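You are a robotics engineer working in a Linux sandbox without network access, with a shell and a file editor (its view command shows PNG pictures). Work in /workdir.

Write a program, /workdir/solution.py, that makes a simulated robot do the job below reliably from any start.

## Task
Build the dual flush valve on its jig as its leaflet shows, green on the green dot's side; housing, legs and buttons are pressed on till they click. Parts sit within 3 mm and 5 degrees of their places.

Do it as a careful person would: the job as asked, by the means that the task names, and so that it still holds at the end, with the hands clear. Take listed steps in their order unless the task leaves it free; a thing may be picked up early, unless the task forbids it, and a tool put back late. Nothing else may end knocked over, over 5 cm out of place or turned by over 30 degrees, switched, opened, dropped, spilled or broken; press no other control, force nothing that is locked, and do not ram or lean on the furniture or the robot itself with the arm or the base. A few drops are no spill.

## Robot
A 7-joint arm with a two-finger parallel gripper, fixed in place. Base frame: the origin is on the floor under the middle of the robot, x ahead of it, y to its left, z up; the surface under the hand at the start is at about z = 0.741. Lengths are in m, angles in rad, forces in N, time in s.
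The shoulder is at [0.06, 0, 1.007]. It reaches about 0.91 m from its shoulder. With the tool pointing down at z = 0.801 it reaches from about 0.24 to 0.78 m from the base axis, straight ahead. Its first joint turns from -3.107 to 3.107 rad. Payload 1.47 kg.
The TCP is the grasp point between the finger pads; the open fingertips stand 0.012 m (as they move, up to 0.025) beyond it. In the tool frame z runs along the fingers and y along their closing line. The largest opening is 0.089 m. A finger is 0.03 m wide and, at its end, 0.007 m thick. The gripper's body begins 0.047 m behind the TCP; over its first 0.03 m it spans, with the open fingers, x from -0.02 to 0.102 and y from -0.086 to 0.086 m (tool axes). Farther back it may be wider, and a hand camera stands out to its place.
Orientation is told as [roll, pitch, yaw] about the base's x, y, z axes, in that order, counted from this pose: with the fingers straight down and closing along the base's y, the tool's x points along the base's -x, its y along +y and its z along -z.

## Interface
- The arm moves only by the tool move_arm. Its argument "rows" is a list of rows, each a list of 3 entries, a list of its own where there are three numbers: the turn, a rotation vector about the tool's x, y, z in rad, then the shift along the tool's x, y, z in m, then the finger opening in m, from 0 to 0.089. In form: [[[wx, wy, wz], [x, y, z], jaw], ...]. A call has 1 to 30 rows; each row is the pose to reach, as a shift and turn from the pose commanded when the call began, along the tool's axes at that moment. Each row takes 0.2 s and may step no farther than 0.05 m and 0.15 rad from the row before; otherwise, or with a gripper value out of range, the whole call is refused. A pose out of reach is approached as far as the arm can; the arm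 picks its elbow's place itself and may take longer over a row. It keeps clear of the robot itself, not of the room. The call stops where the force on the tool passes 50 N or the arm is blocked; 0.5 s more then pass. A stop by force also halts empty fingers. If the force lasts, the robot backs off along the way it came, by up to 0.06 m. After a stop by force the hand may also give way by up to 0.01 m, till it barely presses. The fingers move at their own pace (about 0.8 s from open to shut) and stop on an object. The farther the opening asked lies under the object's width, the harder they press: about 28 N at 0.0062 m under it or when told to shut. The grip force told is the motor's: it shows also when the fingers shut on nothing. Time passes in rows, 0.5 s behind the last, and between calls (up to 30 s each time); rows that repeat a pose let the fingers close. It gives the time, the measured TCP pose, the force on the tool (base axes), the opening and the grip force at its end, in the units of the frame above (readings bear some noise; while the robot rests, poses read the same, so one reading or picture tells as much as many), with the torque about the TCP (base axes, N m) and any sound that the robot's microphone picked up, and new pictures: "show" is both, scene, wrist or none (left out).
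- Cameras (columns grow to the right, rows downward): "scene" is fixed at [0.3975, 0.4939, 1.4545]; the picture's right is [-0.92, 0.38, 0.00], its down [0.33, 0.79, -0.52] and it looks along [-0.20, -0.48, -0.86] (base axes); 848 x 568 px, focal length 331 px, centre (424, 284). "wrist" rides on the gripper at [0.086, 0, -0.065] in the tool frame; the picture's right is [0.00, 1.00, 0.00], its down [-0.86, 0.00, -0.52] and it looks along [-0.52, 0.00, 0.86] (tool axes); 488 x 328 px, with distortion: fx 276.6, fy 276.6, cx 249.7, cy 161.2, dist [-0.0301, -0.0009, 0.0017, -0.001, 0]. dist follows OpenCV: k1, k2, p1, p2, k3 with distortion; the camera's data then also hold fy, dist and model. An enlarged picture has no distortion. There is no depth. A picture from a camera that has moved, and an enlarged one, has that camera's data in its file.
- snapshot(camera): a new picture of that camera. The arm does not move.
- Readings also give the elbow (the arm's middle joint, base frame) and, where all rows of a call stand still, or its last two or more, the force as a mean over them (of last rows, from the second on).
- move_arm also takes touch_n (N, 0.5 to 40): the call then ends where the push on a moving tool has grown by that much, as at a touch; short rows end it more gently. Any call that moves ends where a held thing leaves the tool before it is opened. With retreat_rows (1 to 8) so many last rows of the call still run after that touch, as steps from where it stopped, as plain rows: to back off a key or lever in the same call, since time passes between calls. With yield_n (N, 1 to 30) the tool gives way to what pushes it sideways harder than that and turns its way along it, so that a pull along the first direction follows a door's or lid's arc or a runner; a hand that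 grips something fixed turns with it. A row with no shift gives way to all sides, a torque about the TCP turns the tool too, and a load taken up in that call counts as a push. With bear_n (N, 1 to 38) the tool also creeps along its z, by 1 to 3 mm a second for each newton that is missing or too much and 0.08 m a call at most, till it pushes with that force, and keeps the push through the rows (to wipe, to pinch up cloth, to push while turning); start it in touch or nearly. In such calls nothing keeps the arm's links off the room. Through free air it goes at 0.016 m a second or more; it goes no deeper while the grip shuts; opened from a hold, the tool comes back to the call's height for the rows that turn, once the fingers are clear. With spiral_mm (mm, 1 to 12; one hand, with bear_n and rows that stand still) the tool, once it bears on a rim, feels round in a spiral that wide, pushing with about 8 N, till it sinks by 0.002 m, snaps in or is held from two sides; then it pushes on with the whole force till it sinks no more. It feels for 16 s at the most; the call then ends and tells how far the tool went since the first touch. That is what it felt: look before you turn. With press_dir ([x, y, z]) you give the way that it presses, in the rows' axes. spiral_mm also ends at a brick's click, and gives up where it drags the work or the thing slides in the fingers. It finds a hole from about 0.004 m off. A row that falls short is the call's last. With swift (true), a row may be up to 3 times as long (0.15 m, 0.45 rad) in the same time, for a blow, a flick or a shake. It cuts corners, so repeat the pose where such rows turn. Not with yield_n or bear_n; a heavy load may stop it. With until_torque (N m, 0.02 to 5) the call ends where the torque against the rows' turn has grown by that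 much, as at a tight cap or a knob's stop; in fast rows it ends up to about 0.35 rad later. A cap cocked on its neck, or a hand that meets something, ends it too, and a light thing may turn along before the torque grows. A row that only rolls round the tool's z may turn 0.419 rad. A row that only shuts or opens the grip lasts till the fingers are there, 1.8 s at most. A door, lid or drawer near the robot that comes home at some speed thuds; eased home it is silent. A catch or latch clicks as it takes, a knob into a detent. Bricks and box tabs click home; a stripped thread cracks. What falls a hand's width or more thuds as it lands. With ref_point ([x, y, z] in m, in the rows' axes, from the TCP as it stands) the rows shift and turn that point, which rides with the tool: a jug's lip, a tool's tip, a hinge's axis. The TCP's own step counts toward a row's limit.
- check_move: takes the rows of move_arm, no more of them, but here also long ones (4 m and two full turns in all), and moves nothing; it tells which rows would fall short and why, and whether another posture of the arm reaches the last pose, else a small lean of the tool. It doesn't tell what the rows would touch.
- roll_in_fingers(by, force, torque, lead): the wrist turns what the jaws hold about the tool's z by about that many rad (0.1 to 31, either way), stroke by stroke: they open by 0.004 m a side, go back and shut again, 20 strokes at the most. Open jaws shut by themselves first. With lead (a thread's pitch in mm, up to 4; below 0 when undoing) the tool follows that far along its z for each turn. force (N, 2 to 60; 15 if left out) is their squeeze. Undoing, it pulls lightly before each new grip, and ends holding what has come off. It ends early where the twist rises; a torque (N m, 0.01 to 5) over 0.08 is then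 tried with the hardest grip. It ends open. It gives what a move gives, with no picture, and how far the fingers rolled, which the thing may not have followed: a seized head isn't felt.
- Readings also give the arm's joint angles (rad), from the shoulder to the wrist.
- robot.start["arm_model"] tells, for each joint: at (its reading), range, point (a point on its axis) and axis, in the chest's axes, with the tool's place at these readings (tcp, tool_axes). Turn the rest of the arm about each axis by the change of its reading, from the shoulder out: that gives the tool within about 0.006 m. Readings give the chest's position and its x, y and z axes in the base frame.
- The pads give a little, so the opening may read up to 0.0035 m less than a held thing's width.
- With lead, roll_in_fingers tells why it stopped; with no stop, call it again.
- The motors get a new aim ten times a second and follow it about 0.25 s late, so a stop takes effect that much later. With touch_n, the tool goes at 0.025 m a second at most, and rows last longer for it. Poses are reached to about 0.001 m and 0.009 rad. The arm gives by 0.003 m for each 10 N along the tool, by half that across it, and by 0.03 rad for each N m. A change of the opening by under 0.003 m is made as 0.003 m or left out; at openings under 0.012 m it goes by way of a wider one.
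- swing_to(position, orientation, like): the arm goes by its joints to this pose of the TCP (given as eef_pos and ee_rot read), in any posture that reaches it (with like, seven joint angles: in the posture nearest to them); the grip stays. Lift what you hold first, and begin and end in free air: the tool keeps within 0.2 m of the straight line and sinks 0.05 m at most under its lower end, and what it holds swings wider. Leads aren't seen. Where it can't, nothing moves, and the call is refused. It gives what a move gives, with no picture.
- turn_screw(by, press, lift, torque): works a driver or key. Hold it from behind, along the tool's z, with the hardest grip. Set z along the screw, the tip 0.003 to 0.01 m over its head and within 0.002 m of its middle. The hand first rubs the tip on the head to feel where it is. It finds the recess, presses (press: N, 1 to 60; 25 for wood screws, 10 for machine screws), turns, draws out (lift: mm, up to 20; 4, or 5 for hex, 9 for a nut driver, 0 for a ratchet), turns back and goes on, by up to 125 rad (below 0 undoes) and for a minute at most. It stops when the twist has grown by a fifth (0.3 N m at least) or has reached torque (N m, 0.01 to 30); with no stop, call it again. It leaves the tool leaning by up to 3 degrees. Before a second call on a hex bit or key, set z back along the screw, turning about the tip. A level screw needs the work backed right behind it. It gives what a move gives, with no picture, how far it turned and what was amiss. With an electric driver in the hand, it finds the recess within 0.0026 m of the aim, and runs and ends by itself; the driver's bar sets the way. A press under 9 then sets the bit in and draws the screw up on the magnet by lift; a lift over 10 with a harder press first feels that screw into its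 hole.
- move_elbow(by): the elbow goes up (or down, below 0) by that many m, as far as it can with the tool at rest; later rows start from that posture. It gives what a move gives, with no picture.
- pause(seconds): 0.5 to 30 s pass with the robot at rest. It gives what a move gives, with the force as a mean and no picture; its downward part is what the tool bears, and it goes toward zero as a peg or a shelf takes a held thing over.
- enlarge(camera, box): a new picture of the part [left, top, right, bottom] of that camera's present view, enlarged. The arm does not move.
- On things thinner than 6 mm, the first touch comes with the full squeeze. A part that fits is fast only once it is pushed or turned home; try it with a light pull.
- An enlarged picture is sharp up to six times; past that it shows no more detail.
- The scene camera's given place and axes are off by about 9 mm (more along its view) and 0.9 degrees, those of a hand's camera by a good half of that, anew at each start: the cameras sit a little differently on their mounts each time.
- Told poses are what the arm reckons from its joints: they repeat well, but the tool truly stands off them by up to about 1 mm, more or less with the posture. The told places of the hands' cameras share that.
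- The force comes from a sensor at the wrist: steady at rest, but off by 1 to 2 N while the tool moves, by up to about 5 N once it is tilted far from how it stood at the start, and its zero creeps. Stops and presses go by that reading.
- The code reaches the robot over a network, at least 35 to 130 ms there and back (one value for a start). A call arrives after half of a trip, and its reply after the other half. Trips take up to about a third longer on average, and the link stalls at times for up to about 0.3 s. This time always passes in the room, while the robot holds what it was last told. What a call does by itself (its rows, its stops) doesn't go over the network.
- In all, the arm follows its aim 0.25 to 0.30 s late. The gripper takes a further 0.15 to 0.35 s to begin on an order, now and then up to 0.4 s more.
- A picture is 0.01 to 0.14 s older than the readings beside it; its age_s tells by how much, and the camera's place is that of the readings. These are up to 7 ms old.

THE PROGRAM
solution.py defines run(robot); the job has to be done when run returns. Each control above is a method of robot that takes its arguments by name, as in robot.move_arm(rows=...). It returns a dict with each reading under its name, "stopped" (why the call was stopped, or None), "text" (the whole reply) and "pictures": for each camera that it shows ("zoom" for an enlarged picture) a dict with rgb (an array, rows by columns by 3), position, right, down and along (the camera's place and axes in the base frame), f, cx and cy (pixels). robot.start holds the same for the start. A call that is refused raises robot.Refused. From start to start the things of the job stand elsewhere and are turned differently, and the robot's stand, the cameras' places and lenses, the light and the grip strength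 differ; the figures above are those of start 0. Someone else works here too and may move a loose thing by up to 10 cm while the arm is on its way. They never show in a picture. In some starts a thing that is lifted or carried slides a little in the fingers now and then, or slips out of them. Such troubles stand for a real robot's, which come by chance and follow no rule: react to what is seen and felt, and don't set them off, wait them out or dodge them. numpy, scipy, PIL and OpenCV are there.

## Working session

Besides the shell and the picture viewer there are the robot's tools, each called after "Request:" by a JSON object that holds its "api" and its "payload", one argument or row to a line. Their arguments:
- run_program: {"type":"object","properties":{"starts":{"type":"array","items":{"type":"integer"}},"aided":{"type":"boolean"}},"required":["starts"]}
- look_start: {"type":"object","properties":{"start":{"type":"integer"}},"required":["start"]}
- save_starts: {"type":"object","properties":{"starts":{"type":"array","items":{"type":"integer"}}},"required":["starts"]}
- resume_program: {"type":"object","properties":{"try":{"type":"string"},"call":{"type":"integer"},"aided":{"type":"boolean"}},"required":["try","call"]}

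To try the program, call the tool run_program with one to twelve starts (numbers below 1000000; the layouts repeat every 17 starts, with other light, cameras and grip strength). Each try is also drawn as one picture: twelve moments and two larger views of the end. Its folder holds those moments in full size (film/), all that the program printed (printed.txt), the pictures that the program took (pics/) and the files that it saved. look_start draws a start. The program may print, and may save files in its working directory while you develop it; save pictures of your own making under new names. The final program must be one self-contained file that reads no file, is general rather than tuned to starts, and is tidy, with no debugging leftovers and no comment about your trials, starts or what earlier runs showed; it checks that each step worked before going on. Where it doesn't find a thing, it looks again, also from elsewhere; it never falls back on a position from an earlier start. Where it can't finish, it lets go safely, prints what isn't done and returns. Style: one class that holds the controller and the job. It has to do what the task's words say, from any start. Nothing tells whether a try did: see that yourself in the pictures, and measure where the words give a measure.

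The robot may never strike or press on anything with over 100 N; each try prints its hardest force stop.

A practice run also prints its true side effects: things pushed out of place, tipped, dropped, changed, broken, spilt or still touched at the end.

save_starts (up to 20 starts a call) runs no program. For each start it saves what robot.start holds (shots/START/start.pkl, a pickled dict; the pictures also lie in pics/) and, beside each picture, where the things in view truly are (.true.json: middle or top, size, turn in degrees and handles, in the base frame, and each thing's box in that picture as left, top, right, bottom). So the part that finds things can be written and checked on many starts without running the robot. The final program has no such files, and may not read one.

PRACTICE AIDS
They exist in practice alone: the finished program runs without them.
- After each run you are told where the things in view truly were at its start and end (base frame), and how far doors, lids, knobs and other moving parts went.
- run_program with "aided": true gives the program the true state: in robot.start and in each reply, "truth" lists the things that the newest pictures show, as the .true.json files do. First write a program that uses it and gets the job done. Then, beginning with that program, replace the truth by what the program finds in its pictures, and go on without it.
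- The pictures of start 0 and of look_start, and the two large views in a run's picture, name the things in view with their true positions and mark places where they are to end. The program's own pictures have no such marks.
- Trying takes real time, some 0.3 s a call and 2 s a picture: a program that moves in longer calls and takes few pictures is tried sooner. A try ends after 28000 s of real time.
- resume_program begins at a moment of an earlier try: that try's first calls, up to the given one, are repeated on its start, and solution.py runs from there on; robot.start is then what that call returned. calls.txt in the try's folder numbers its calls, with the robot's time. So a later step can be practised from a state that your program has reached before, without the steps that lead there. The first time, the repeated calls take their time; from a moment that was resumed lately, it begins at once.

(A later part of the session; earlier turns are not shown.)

```bash
cd /workdir/dev && python3 sm.py 015 | head -300
```

```text
015_start1 93:NOTE DROP [37. -122. 143.] ring weight | 93:! ring weight slipped out of the fingers | 116:NOTE search ring weight 1.35 [37. -121. 6.] ring weight | 122:NOTE inspect ring weight 1.62 0 T(0.5 -0.6 0.6 tilt 0) ring weight | 149:m plunger s0.00 v0.00 d(0.00 -0.00 0.00|-0 0 0) T(0.9 0.2 -0.5)  | 178:thud | 179:NOTE DROP [25. -6. 252.] first leg | 179:! first leg slipped out of the fingers | 202:NOTE search first leg 1.04 [116. -16. 61.] first leg | 210:NOTE inspect first leg 1.10 0 T(0.4 -0.1 1.0 tilt 0) first leg | 249:NOTE DROP [201. -27. 147.] second leg | 249:! second leg slipped out of the fingers | 271:NOTE search second leg 1.02 [202. -28. 69.] second leg | 277:NOTE inspect second leg 1.12 0 T(-0.3 -0.8 1.0 tilt 0) second leg | 314:m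 first leg s0.00 v0.00 d(-0.00 0.00 0.00|-0 -0 0) T(0.1 -0.0 -0.1)  | 331:NOTE DROP [-17. 1. 275.] green rod | 331:! green rod slipped out of the fingers | 339:NOTE sits s0.34 v0.47 d(-0.82 -0.15 -0.18|-12 2 0) green rod | 339:NOTE inspect green rod 0.91 88 T(-0.1 0.1 1.0 tilt 88) green rod | 342:m green rod s0.91 v1.00 d(2.62 -0.37 0.09|-0 -0 1) T(-1.5 2.3 1.1 tilt 88)  | 345:m green rod s0.58 v0.34 d(2.65 -0.40 0.09|-0 -0 17) T(-3.3 4.3 1.2 tilt 88)  | 348:in hand s0.81 v0.57 d(0.75 -0.38 3.44|-4 10 0) 0.77 0.81 T(1.7 -1.3 7.6 tilt 1) green rod | 384:in hand s0.77 v0.82 d(-0.03 -0.16 -2.72|-1 2 -0) 0.61 0.77 T(0.4 -0.4 -0.7) bezel | 430:NOTE DROP [146. 47. 62.] blue button | 430:! blue button slipped out of the fingers | 451:NOTE search blue button 0.74 [131. 32. 9.] blue button | 457:NOTE inspect blue button 1.10 92 T(0.1 -1.0 0.4 tilt 90) blue button | 478:NOTE inspect blue button 0.96 92 T(-0.1 -1.0 0.3 tilt 90) blue button | 500:NOTE inspect blue button 0.99 90 T(-0.5 0.0 1.1 tilt 90) blue button | 526:NOTE inspect blue button 1.34 1 T(-0.4 -0.4 0.5 tilt 0) blue button | 558:END real 1142 cpu 153
015_start10 59:NOTE DROP [-147. -26. 126.] plunger | 59:! plunger slipped out of the fingers | 82:NOTE search plunger 1.18 [-357. -208. 18.] plunger | 88:NOTE inspect plunger 1.44 97 T(0.8 -0.3 0.0 tilt 97) plunger | 96:in hand s0.77 v0.38 d(-0.42 -0.25 -0.30|0 26 1) 0.74 0.77 T(1.4 0.8 -0.2 tilt 90) plunger | 110:NOTE inspect plunger 1.49 97 T(0.3 -0.5 0.1 tilt 97) plunger | 113:! arm fell short of its goal | 123:NOTE inspect plunger 1.40 96 T(0.3 -0.5 0.1 tilt 97) plunger | 145:NOTE inspect plunger 1.52 0 T(0.5 -0.4 0.0 tilt 0) plunger | 202:NOTE DROP [-224. -89. 87.] housing | 202:! housing slipped out of the fingers | 224:NOTE search housing 1.11 [-299. -120. 33.] housing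 | 230:NOTE inspect housing 1.13 0 T(1.0 -0.4 0.7 tilt 0) housing | 334:m second leg s0.00 v0.00 d(0.00 0.00 0.00|-0 0 0) T(0.6 -0.7 0.0)  | 348:NOTE DROP [128. 66. 155.] green rod | 348:! green rod slipped out of the fingers | 371:NOTE search green rod 1.28 [128. 63. 37.] green rod | 379:NOTE inspect green rod 1.57 179 T(-0.3 -1.2 -0.2 tilt 0) green rod | 492:END real 1022 cpu 141
015_start11 40:NOTE DROP [1. 1. 137.] seal ring | 40:! seal ring slipped out of the fingers | 50:NOTE sits s0.42 v0.94 d(-1.63 -2.27 -0.31|-0 15 0) seal ring | 50:NOTE inspect seal ring 0.30 174 T(30.6 -63.8 88.9 tilt 67) seal ring | 71:NOTE search seal ring 1.21 [-83. 2. 21.] seal ring | 79:NOTE inspect seal ring 1.30 113 T(0.0 -1.6 0.2 tilt 67) seal ring | 88:in hand s0.80 v0.75 d(0.05 0.09 -0.31|0 -1 -0) 0.80 0.80 T(0.5 -0.5 -2.8 tilt 5) seal ring | 102:NOTE inspect seal ring 1.84 180 T(1.0 -1.2 -0.5 tilt 0) seal ring | 127:NOTE DROP [-129. -96. 148.] plunger | 127:! plunger slipped out of the fingers | 150:NOTE search plunger 1.33 [-134. -104. 44.] plunger | 157:NOTE inspect plunger 1.60 0 T(0.9 -1.6 -0.5 tilt 0) plunger | 180:NOTE DROP [-142. -112. 63.] float | 180:! float slipped out of the fingers | 202:NOTE search float 1.36 [-206. -183. 16.] float | 209:NOTE inspect float 1.63 0 T(0.3 -1.0 0.1 tilt 0) float | 233:thud | 234:NOTE DROP [-20. -41. 189.] ring weight | 234:! ring weight slipped out of the fingers | 256:NOTE search ring weight 1.28 [-49. -105. 7.] ring weight | 262:NOTE inspect ring weight 1.63 1 T(-0.0 -1.3 0.1 tilt 0) ring weight | 287:thud, thud, thud | 288:NOTE DROP [-68. -9. 225.] housing | 288:! housing slipped out of the fingers | 309:NOTE search housing 0.43 [39. 9. 78.] housing | 314:NOTE search housing 0.37 [581. -263. 40.] housing | 320:NOTE search housing 0.38 [37.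 16. 80.] housing | 325:NOTE search housing 0.47 [459. -265. 58.] housing | 330:NOTE search housing 0.33 [418. -269. 32.] housing | 330:! housing is nowhere to be seen | 351:NOTE search housing 0.33 [393. 243. 33.] housing | 356:NOTE search housing 0.36 [460. -210. 15.] housing | 363:NOTE search housing 0.53 [-375. 240. 26.] housing | 371:NOTE inspect housing 0.32 143 T(502.3 -124.0 754.3 tilt 90) housing | 376:NOTE search housing 0.41 [384. 266. 40.] housing | 381:NOTE search housing 0.31 [559. -257. 37.] housing | 381:! housing is nowhere to be seen | 381:NOTE GAVE UP housing | 421:NOTE DROP [43. 0. 194.] second leg | 421:! second leg slipped out of the fingers | 429:NOTE sits s0.37 v0.97 d(0.04 -0.46 -0.28|9 -5 0) second leg | 429:NOTE inspect second leg 0.42 19 T(63.2 -61.7 -24.8 tilt 0) second leg | 451:NOTE search second leg 1.18 [90. -66. 9.] second leg | 457:NOTE inspect second leg 1.25 92 T(-0.2 -1.2 0.6 tilt 91) second leg | 457:NOTE shove -10.99 [23.74 -3.55 0. ] second leg | 470:NOTE inspect second leg 1.29 91 T(-0.2 -1.1 0.4 tilt 91) second leg | 470:NOTE shove -12.05 [23.73 -3.61 0. ] second leg | 480:NOTE inspect second leg 1.28 91 T(-0.2 -1.2 0.7 tilt 91) second leg | 485:! hand met something on its way to the second leg | 493:NOTE inspect second leg 1.28 91 T(-0.6 -1.8 -0.1 tilt 91) second leg | 497:! hand met something on its way to the second leg | 505:NOTE inspect second leg 1.26 91 T(-0.6 -1.1 0.2 tilt 91) second leg | 509:! hand met something on its way to the second leg | 517:NOTE inspect second leg 1.27 92 T(-0.7 -1.2 0.4 tilt 91) second leg | 520:m second leg s0.77 v0.81 d(2.07 -0.78 0.42|-0 -0 4) T(-2.9 -0.9 -0.2 tilt 91)  | 522:! hand met something on its way to the second leg | 522:NOTE GAVE UP second leg | 523:END real 1316 cpu 484
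015_start14 55:thud | 55:NOTE DROP [1. 0. 190.] plunger | 55:! plunger slipped out of the fingers | 63:NOTE sits s0.33 v0.95 d(-1.63 -1.65 -0.33|2 -4 -0) plunger | 63:NOTE inspect plunger 0.39 35 T(119.5 244.3 793.4 tilt 97) plunger | 83:NOTE search plunger 0.40 [37. -28. 47.] plunger | 88:NOTE search plunger 0.52 [30. -26. 48.] plunger | 95:NOTE inspect plunger 0.44 16 T(121.5 241.0 811.2 tilt 97) plunger | 100:NOTE search plunger 0.50 [5. -4. 86.] plunger | 106:NOTE sits s0.33 v1.00 d(-2.19 -1.20 -0.25|5 -0 -0) plunger | 106:NOTE inspect plunger 0.45 93 T(125.4 216.6 773.1 tilt 97) plunger | 111:NOTE search plunger 0.45 [39. 7. 84.] plunger | 116:NOTE search plunger 0.46 [412. -250. 21.] plunger | 116:! plunger is nowhere to be seen | 137:NOTE search plunger 0.46 [596. -250. 29.] plunger | 142:NOTE search plunger 0.51 [30. -28. 47.] plunger | 150:NOTE inspect plunger 0.44 93 T(129.1 213.2 772.3 tilt 97) plunger | 155:NOTE search plunger 0.48 [32. 6. 86.] plunger | 160:NOTE search plunger 0.24 [5. -4. 85.] plunger | 165:NOTE search plunger 0.30 [3. -10. 83.] plunger | 165:! plunger is nowhere to be seen | 165:NOTE GAVE UP plunger | 166:END real 681 cpu 345
015_start2 100:NOTE DROP [-202. 4. 84.] housing | 100:! housing slipped out of the fingers | 122:NOTE search housing 1.03 [-284. 7. 33.] housing | 128:NOTE inspect housing 1.18 0 T(-1.7 0.8 1.2 tilt 0) housing | 139:m plunger s0.00 v0.00 d(0.00 0.00 -0.00|-0 -0 -0) T(-0.6 0.4 0.8)  | 195:m second leg s0.59 v0.72 d(0.34 0.41 0.00|0 0 0) T(0.1 -0.2 0.3 tilt 1)  | 230:m first leg s0.00 v0.00 d(0.00 -0.00 0.00|0 0 -0) T(-0.9 0.3 0.3)  | 230:m second leg s0.00 v0.00 d(-0.00 0.00 -0.00|0 -0 0) T(-0.4 0.1 0.3)  | 261:NOTE DROP [268. -1. 127.] blue rod | 261:! blue rod slipped out of the fingers | 283:NOTE search blue rod 1.35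 [278. 41. 3.] blue rod | 289:NOTE inspect blue rod 1.51 90 T(-1.0 0.5 0.5 tilt 90) blue rod | 299:in hand s0.78 v0.57 d(0.04 -0.07 -0.10|0 3 -0) 0.78 0.80 T(0.4 0.3 3.0) blue rod | 315:in hand s0.75 v0.82 d(0.12 0.03 -5.10|-0 17 -3) 0.38 0.75 T(0.2 -0.5 0.2) bezel | 360:NOTE DROP [38. -160. 175.] blue button | 360:! blue button slipped out of the fingers | 383:NOTE search blue button 0.74 [34. -185. 11.] blue button | 389:NOTE inspect blue button 1.02 91 T(-1.0 0.4 0.4 tilt 90) blue button | 408:NOTE inspect blue button 0.95 89 T(-0.6 0.3 -0.5 tilt 90) blue button | 431:NOTE inspect blue button 1.17 1 T(-1.0 0.1 0.1 tilt 0) blue button | 461:END real 1035 cpu 118
015_start7 35:m seal ring s0.19 v1.00 d(2.75 0.73 0.00|-0 0 0) T(36.0 -52.3 -0.3)  | 35:! seal ring is no longer where it was | 59:m seal ring s0.59 v0.77 d(-0.07 0.33 -0.00|0 0 -0) T(-0.8 0.4 -0.3)  | 79:thud | 80:NOTE DROP [-93. -3. 192.] plunger | 80:! plunger slipped out of the fingers | 104:NOTE search plunger 1.30 [-200. 70. 16.] plunger | 110:NOTE inspect plunger 1.37 97 T(-1.4 0.4 -1.3 tilt 96) plunger | 132:NOTE inspect plunger 1.42 97 T(-1.5 0.5 -1.0 tilt 97) plunger | 156:NOTE inspect plunger 1.51 0 T(-1.4 -0.3 -0.6 tilt 0) plunger | 219:thud | 220:NOTE DROP [-98. -58. 223.] housing | 220:! housing slipped out of the fingers | 241:NOTE search housing 1.09 [-140. -82. 33.] housing | 247:NOTE inspect housing 1.28 0 T(-1.6 0.7 -0.8 tilt 0) housing | 257:m plunger s0.00 v0.00 d(0.00 0.00 0.00|-0 0 0) T(-0.3 -0.2 -0.8)  | 320:m second leg s0.79 v0.96 d(-0.41 -0.00 0.00|-0 -0 0) T(-1.3 1.2 -2.3)  | 338:NOTE DROP [125. -71. 131.] bridge | 338:! bridge slipped out of the fingers | 359:NOTE search bridge 1.39 [125. -72. 7.] bridge | 365:NOTE inspect bridge 1.47 0 T(-1.7 1.1 -0.4 tilt 0) bridge | 376:m first leg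 s0.00 v0.00 d(-0.00 0.00 0.00|0 0 0) T(-1.3 -0.2 -0.2)  | 389:thud | 390:NOTE DROP [69. 7. 274.] green rod | 390:! green rod slipped out of the fingers | 414:NOTE search green rod 1.16 [148. -65. 3.] green rod | 421:NOTE inspect green rod 1.50 90 T(-1.1 0.3 -0.2 tilt 90) green rod | 421:route 280 110 110 -0.27 [50, 4] | 446:thud | 447:NOTE DROP [102. 16. 277.] blue rod | 447:! blue rod slipped out of the fingers | 472:NOTE search blue rod 1.25 [137. -19. 3.] blue rod | 478:NOTE inspect blue rod 1.52 91 T(-0.7 0.9 -0.8 tilt 90) blue rod | 503:thud | 504:NOTE DROP [20. -9. 233.] bezel | 504:! bezel slipped out of the fingers | 511:NOTE sits s0.28 v0.92 d(1.58 -0.74 0.34|26 -11 -4) bezel | 511:NOTE inspect bezel 0.33 71 T(37.2 165.1 186.0 tilt 0) bezel | 531:NOTE search bezel 1.33 [90. -140. 7.] bezel | 537:NOTE inspect bezel 1.37 0 T(-0.9 0.0 -0.9 tilt 0) bezel | 590:! green button did not click | 611:! green button did not click | 631:! green button did not click | 650:! green button did not click | 650:NOTE GAVE UP green button | 659:NOTE DROP [175. -27. 177.] blue button | 659:! blue button slipped out of the fingers | 682:NOTE search blue button 0.71 [402. -253. 14.] blue button | 690:NOTE inspect blue button 0.89 83 T(31.6 -364.8 -0.5 tilt 90) blue button | 694:m blue button s0.26 v1.00 d(-0.40 2.88 0.16|-0 0 -31) T(30.0 -367.2 -0.2 tilt 90)  | 694:! blue button is no longer where it was | 703:NOTE inspect blue button 0.82 100 T(-24.1 -339.8 0.5 tilt 90) blue button | 706:m blue button s0.38 v1.00 d(-0.62 3.00 0.00|-0 0 -20) T(-26.0 -337.3 0.5 tilt 90)  | 706:! blue button is no longer where it was | 713:NOTE inspect blue button 0.72 84 T(32.4 -366.9 -4.1 tilt 90) blue button | 736:NOTE search blue button 0.68 [400. -254. 11.] blue button | 742:NOTE inspect blue button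 0.89 84 T(29.8 -363.4 -0.4 tilt 90) blue button | 745:m blue button s0.26 v1.00 d(-0.58 -1.94 -0.13|-0 -0 22) T(30.7 -365.1 -0.6 tilt 90)  | 745:! blue button is no longer where it was | 753:NOTE inspect blue button 0.86 100 T(-23.8 -339.6 1.4 tilt 90) blue button | 757:m blue button s0.27 v1.00 d(-3.05 0.50 -0.00|-0 0 -24) T(-26.4 -341.2 1.4 tilt 90)  | 757:! blue button is no longer where it was | 757:NOTE GAVE UP blue button | 758:END real 1528 cpu 245
```

```bash
cd /workdir; wc -l src/*
```

```text
   90 src/1_head.py
  226 src/2_shapes.py
  472 src/3_vision.py
  816 src/4_job.py
 1604 total
```

```bash
cd /workdir && cat src/1_head.py src/2_shapes.py
```

```text
"""Builds the dual flush valve on its jig, in the order of its leaflet.

Things are found and measured by fitting edge models to the hand camera's pictures.
Lengths are in mm, angles in rad, and poses are 4 x 4 matrices.
"""
from itertools import product
from types import SimpleNamespace as Record

import cv2
import numpy as np
from numpy.linalg import inv, norm
from scipy import fft, ndimage
from scipy.spatial import ConvexHull
from scipy.spatial.transform import Rotation


# ---------------------------------------------------------------- geometry

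def rigid(shift=(0, 0, 0), turn=(0, 0, 0)):
    pose = np.eye(4)
    pose[:3, :3] = Rotation.from_rotvec(turn).as_matrix()
    pose[:3, 3] = shift
    return pose


def upright(place, yaw=0.0):
    return rigid(place, (0, 0, yaw))


def carry(pose, points):
    return np.asarray(points, float) @ pose[:3, :3].T + pose[:3, 3]


def twist(pose):
    """The shift and the rotation vector of a pose, as six numbers."""
    return np.r_[pose[:3, 3], Rotation.from_matrix(pose[:3, :3]).as_rotvec()]


def apart(pose, other):
    """How far two poses differ; a turn counts as its arc at 100 mm."""
    return norm(twist(inv(pose) @ other) * (1, 1, 1, 100, 100, 100))


def raised(pose, by):
    return rigid((0, 0, by)) @ pose


def yaw_of(pose):
    """The heading of a pose, told by its y axis."""
    return np.arctan2(-pose[0, 1], pose[1, 1])


def tilt_of(pose):
    return np.arccos(np.clip(pose[2, 2], -1, 1))


def lowest(pose, points):
    return carry(pose, points)[:, 2].min()


def tool_pose(place, yaw, pitch=0.0):
    """Fingers down; a positive pitch swings them towards the camera's side."""
    return upright(place, yaw) @ rigid(turn=(0, pitch + np.pi, 0))


def lean_and_yaw(tool):
    """A tool's orientation as a lean about a level axis that follows a turn about the vertical."""
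    axis = np.cross((0, 0, -1), tool[:3, 2])
    lean = unit(axis) * np.arctan2(norm(axis), -tool[2, 2])
    return lean, yaw_of(rigid(turn=-lean) @ tool)


def wrap(angle):
    return (angle + np.pi) % (2 * np.pi) - np.pi


def unit(vectors):
    return vectors / np.maximum(norm(vectors, axis=-1, keepdims=True), 1e-9)


def circle(x, y, z, radius, count):
    angles = np.linspace(0, 2 * np.pi, count, endpoint=False)
    return np.c_[x + radius * np.cos(angles), y + radius * np.sin(angles), np.full(count, z)]


def rectangle(half_x, half_y, z):
    corners = [(-half_x, -half_y, z), (half_x, -half_y, z), (half_x, half_y, z), (-half_x, half_y, z)]
    return list(zip(corners, corners[1:] + corners[:1]))


# ---------------------------------------------------------------- shapes

def shape(rings=(), lines=(), posts=(), boxes=(), spots=None, flank=20, underside=(), tint="plain"):
    """A thing in its own frame, with z up from its foot.

    rings (x, y, z, radius) and lines (from, to) are its edges, and the rings of its underside show only
    once it has fallen over. posts (x, y, radius, low, high) and boxes (low corner, high corner) are its
    body, tint is the body's colour and spots are points by their colour. flank is about the most length
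    that a post's outline counts for; upright, a mirror-bright post shows its surroundings and has none.
    """
    return Record(rings=rings, lines=lines, posts=posts, boxes=boxes, spots=spots or {}, flank=flank,
                  underside=underside, tint=tint)


def from_all_sides(form):
    """A shape with the edges that it shows when it lies in any way."""
    lines = [line for start, end in form.lines
             for line in ((start, end), ((*start[:2], 0), (*end[:2], 0)), ((*start[:2], 0), start))]
    return shape([*form.rings, *form.underside], lines, form.posts, form.boxes, form.spots, 100, tint=form.tint)


def rod_shape(radius, colour):
    return shape(rings=[(0, 0, 73, radius - 1), (0, 0, 1, radius), (0, 0, 0, radius - 1)],
                 posts=[(0, 0, radius, 1, 72)], spots={colour: [(0, 0, z) for z in range(30, 71, 10)]}, tint=colour)


def button_shape(radius, colour):
    return shape(rings=[(0, 0, 24, radius - 1.5), (0, 0, 24.2, 0.45 * radius), (0, 0, 22.4, radius)],
                 underside=[(0, 0, 10, radius), (0, 0, 0.5, radius), (0, 0, 0, radius / 2 - 1.6)],
                 posts=[(0, 0, radius, 0, 22.4)], flank=0, spots={colour: circle(0, 0, 24, 0.15 * radius, 5)})


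SHAPES = {
    "jig": shape(
        rings=[(-58, -50, 30, 7), (58, -50, 30, 7), (0, 0, 38.8, 54.15), (0, 0, 43.6, 20.7), (0, 0, 43.6, 23.75),
               (-43, 0, 56.8, 4.85), (43, 0, 56.8, 4.85), (-43, 0, 57.6, 9), (43, 0, 57.6, 9), (0, 0, 77.6, 5)],
        lines=rectangle(74.8, 64.8, 29), underside=[(0, 0, 30, 54)],
        posts=[(0, 0, 54, 30, 38.8), (-43, 0, 9, 40, 56.8), (43, 0, 9, 40, 56.8), (0, 0, 5, 40, 77.6)],
        boxes=[((-75, -65, 0), (75, 65, 29.2))],
        spots={"green": circle(-58, -50, 30, 3, 5), "blue": circle(58, -50, 30, 3, 5),
               "white": circle(0, 0, 40, 31, 12)}),
    "block": shape(
        lines=rectangle(90, 20, 23), boxes=[((-90, -20, 0), (90, 20, 23))],
        spots={"wood": [(x, y, 23) for x in (-80, -46, 0, 46, 80) for y in (-13, 13)]}),
    "leaflet": shape(
        lines=[((-210, 37, 265), (-210, -96, 2)), ((-210, -96, 2), (210, -96, 2)), ((210, -96, 2), (210, 37, 265))],
        boxes=[((-211, z / 2 - 96, z), (211, z / 2 - 78, z + 14)) for z in range(0, 266, 14)]
        + [((-211, -90, 0), (211, 97, 4)), ((-140, -20, 0), (140, 75, 150))]),
    "bench": shape(boxes=[((77, 216, 159), (243, 229, 173)), ((144, 210, 150), (176, 245, 182)),
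                          ((122, 238, 125), (198, 300, 215)), ((87, 255, 205), (233, 400, 252)),
                          ((-600, 288, 0), (700, 400, 125)), ((315, 288, 125), (700, 400, 330)),
                          ((452, -100, 0), (630, 25, 85)), ((580, 100, 0), (700, 288, 270))]),
    "seal ring": shape(
        rings=[(0, 0, 7.3, 20), (0, 0, 8, 8.9), (0, 0, 0.7, 20)], posts=[(0, 0, 20, 0.7, 7.3)],
        underside=[(0, 0, 0, 8.9)], spots={"red": circle(0, 0, 8, 14.5, 8)}, tint="red"),
    "plunger": shape(
        rings=[(0, 0, 83.6, 11), (0, 0, 85, 5.55), (0, 0, 4.5, 20), (0, 0, 0.5, 20)],
        underside=[(0, 0, 0, 6.9)], posts=[(0, 0, 20, 0.5, 4.5), (0, 0, 11, 5, 83.6)],
        spots={"white": np.r_[circle(0, 0, 85, 8, 6), circle(0, 0, 4, 16, 6)]}),
    "float": shape(
        rings=[(0, 0, 29.1, 21), (0, 0, 28.5, 11.6), (0, 0, 1, 21)], posts=[(0, 0, 21, 1, 28.5)],
        underside=[(0, 0, 0, 13), (0, 0, 30, 13)], spots={"yellow": circle(0, 0, 30, 16.5, 8)}, tint="yellow"),
    "ring weight": shape(
        rings=[(0, 0, 12, 16.4), (0, 0, 12, 12.9)], posts=[(0, 0, 17, 0, 11.4)], flank=0,
        underside=[(0, 0, 0, 16.4), (0, 0, 0, 12.9)], spots={"grey": circle(0, 0, 12, 14.6, 8)}),
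    "housing": shape(
        rings=[(0, 0, 64.1, 28), (0, 0, 64.4, 11.7), (0, 0, 0.5, 28)], posts=[(0, 0, 28, 0.5, 64.1)],
        underside=[(0, 0, 0, 25), (0, 0, 5.6, 28), (0, 0, 21, 28)], spots={"grey": circle(0, 0, 65, 20, 8)}),
    "leg": shape(
        rings=[(0, 0, 120, 2.5), (0, 0, 118, 4.5), (0, 0, 101.4, 7), (0, 0, 20, 7), (0, 0, 19.6, 9), (0, 0, 15.4, 9),
               (0, 0, 2, 4.5)],
        posts=[(0, 0, 4.5, 2, 15), (0, 0, 9, 15.4, 19.6), (0, 0, 7, 20, 101.4), (0, 0, 4.5, 102, 118)],
        spots={"white": [(0, 0, z) for z in (50, 70, 90, 110, 119)]}),
    "bridge": shape(
        rings=[(-43, 0, 16, 5.05), (43, 0, 16, 5.05), (-18, 0, 16, 4.5), (18, 0, 16, 3.5),
               (-30, -11, 16.2, 4), (30, -11, 16.2, 4)],
        underside=[(-43, 0, 0, 5.05), (43, 0, 0, 5.05), (-18, 0, 0, 4.5), (18, 0, 0, 3.5)],
        lines=rectangle(56, 18, 16), boxes=[((-56, -18, 0), (56, 18, 16))],
        spots={"green": circle(-30, -11, 16, 1, 5), "blue": circle(30, -11, 16, 1, 5)}),
    "green rod": rod_shape(4, "green"),
    "blue rod": rod_shape(3, "blue"),
    "bezel": shape(
        rings=[(-18, 0, 13, 14.5), (18, 0, 13, 11), (-18, 0, 3, 4.6), (18, 0, 3, 3.6)],
        underside=[(-18, 0, 0, 4.7), (18, 0, 0, 3.7)],
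        lines=rectangle(37, 19, 13), boxes=[((-37, -19, 0), (37, 19, 3))], flank=0,
        spots={"grey": [(x, y, 13) for x in (-32, 2, 32) for y in (-14, 14)]}),
    "green button": button_shape(13.5, "green"),
    "blue button": button_shape(10, "blue"),
}

BEFORE_BENCH = shape(boxes=[((x, -700, 0), (x + 200, -262, 1)) for x in range(-600, 600, 200)])

# Bounds of log(red / green) and log(blue / green) in a white-balanced picture.
COLOURS = {
    "red": ((0.55, 9), (-9, 0.3)), "yellow": ((0, 0.45), (-9, -0.6)), "wood": ((0.08, 0.6), (-1, -0.15)),
    "green": ((-9, -0.3), (-9, -0.3)), "blue": ((-9, -0.12), (0.25, 9)),
    "white": ((-0.13, 0.13), (-0.16, 0.16)), "grey": ((-0.19, 0.2), (-0.2, 0.3)),
    "plain": ((-0.1, 0.09), (-0.11, 0.12)),
}


def fingertip(opening):
    """How far the fingertips stand beyond the TCP; they swing on links."""
    return np.sqrt(54.7 ** 2 - (opening / 2 - 9.5) ** 2) - 29.7


def tip_corners(opening):
    return list(product((-14, 14), (-opening / 2 - 10, opening / 2 + 10), [fingertip(opening)]))


def finger_edges(opening):
    """The fingertips' edges as the hand camera sees them, in the tool frame."""
    half, tip = opening / 2, fingertip(opening)
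    lines = np.array([((16, half + 2, tip - 2.75), (16, half + 7, tip - 2.75)),
                      ((16, half + 7.05, tip - 3), (16, half + 7.05, tip - 19)),
                      ((12, half, tip - 1.7), (-12, half, tip - 1.7)),
                      ((-15, half, tip - 5), (-15, half, tip - 22))])
    return shape(lines=[*lines, *(lines * (1, -1, 1))])


def hand_shape(opening):
    """The fingers, their links and the gripper's body, in the tool frame."""
    half, tip = opening / 2, fingertip(opening)
    side = [((-16, half, tip - 42), (16, half + 7.5, tip)),
            ((-13, half + 5, tip - 50), (13, half + 15, tip - 20)),
            ((-18, half + 3, -70), (18, half + 25, tip - 42)),
            ((-10, half, -110), (10, max(half + 44, 56), tip - 58))]
    other_side = [((low[0], -high[1], low[2]), (high[0], -low[1], high[2])) for low, high in side]
    body = [((-24, -52, -80), (24, 52, -47)), ((-35, -53, -140), (35, 53, -80)), ((-58, -18, -126), (-30, 18, -86))]
    return shape(boxes=side + other_side + body, posts=[(0, 0, 46, -295, -140)])


CAMERA_SHAPE = shape(boxes=[((68, -16, -103), (110, 16, -58)), ((58, -7, -125), (85, 7, -95)),
                            ((35, -7, -145), (62, 7, -108))])


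def surface(form):
    """Points all over a shape's body."""
    points = [circle(*ring, 12) for ring in form.rings] + [np.linspace(*line, 12) for line in form.lines]
    for x, y, radius, low, high in form.posts:
        points += [circle(x, y, z, radius, int(radius) + 8) for z in np.linspace(low, high, int(high - low) // 8 + 2)]
        points += [circle(x, y, high, inner, int(inner) + 4) for inner in np.arange(6, radius - 4, 8)]
    for low, high in np.array(form.boxes, float):
        counts = ((high - low) / (5 if norm(high - low) < 210 else 16)).astype(int) + 2
        grid = np.stack(np.meshgrid(*map(np.linspace, low, high, counts)), -1).reshape(-1, 3)
        points.append(grid[((grid == low) | (grid == high)).any(1)])
    return np.vstack(points)


def box_corners(boxes):
    return np.array([corner for box in boxes for corner in product(*zip(*box))], float)


def distances(form, points):
    """How far each point is from a shape's body."""
    gaps = [norm(points - np.clip(points, low, high), axis=1) for low, high in form.boxes]
    gaps += [np.hypot(np.maximum(norm(points[:, :2] - (x, y), axis=1) - radius, 0),
                      points[:, 2] - np.clip(points[:, 2], low, high)) for x, y, radius, low, high in form.posts]
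    return np.min(gaps, axis=0)


def distance(form, points):
    return distances(form, points).min(initial=50)


def part(form, width, top, hold, seat, entry, guides, x=0, clicks=False, slot=None, drop=0, reversible=False):
    """How a part is handled.

    It is gripped across its width with the fingertips at the height hold. On the jig its foot goes to
    (x, 0, seat); it first meets its guides with its foot at the height entry, and where the fingers
    cannot follow, it is let go by drop above its seat. slot is its place in the drilled block.
    """
    return Record(form=SHAPES[form], width=width, top=top, hold=hold, seat=rigid((x, 0, seat)), stroke=entry - seat,
                  guides=guides, clicks=clicks, slot=slot and rigid(slot), drop=drop, reversible=reversible,
                  peg=slot is not None, round=not SHAPES[form].lines, middle=rigid((0, 0, top / 2)))


PARTS = {
    "seal ring": part("seal ring", 40, 8, 1.5, 40, 80, ["jig"], drop=2.5, reversible=True),
    "plunger": part("plunger", 22, 85, 55, 48, 80, ["jig"]),
    "float": part("float", 42, 30, 15, 53, 133, ["plunger"], reversible=True),
    "ring weight": part("ring weight", 34, 12, 2, 83, 133, ["plunger"], reversible=True),
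    "housing": part("housing", 56, 65, 38, 40, 133, ["plunger"], clicks=True),
    "first leg": part("leg", 14, 120, 78, 43, 58, ["jig"], x=-43, clicks=True, slot=(-69, 0, 8)),
    "second leg": part("leg", 14, 120, 78, 43, 58, ["jig"], x=43, clicks=True, slot=(-23, 0, 8)),
    "bridge": part("bridge", 36, 16, 2, 145, 163, ["first leg", "second leg"]),
    "green rod": part("green rod", 8, 73, 57.5, 105, 161, ["bridge"], x=-18, slot=(23, 0, 5), reversible=True),
    "blue rod": part("blue rod", 6, 73, 57.5, 105, 161, ["bridge"], x=18, slot=(69, 0, 5), reversible=True),
    "bezel": part("bezel", 38, 13, 2, 161, 178, ["bridge"]),
    "green button": part("green button", 27, 24, 11, 168, 178, ["bezel"], x=-18, clicks=True),
    "blue button": part("blue button", 20, 24, 11, 168, 178, ["bezel"], x=18, clicks=True),
}
SHAPES.update({name: spec.form for name, spec in PARTS.items()})
SURFACES = {name: surface(form) for name, form in SHAPES.items()}
HULLS = {name: ConvexHull(SURFACES[name][ConvexHull(SURFACES[name]).vertices]) for name in PARTS}
HAND_CORNERS = box_corners(CAMERA_SHAPE.boxes + hand_shape(0).boxes[-3:])


def seen_as(name, pose):
    return SHAPES[name] if tilt_of(pose) < 0.3 else from_all_sides(SHAPES[name])


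def middle_of(name, pose):
    return (pose @ PARTS[name].middle)[:3, 3]


def radius_of(name):
    return norm(SURFACES[name] - PARTS[name].middle[:3, 3], axis=1).max()


def turned_over(spec, pose):
    return pose @ rigid((0, 0, spec.top), (0, np.pi, 0))


def stances(spec):
    """The ways that a part can be set down by fingers that close along y.

    Each comes with the width to grip and the quarter turns that it is short of standing upright.
    """
    for on_side, quarters in product([0] if spec.round else [0, 1], range(4)):
        pose = rigid(turn=(0, quarters * np.pi / 2, 0)) @ rigid(turn=(on_side * np.pi / 2, 0, 0))
        yield Record(pose=pose, width=spec.top if on_side else spec.width,
                     short=1 if quarters % 2 else 2 if quarters or on_side else 0)
```

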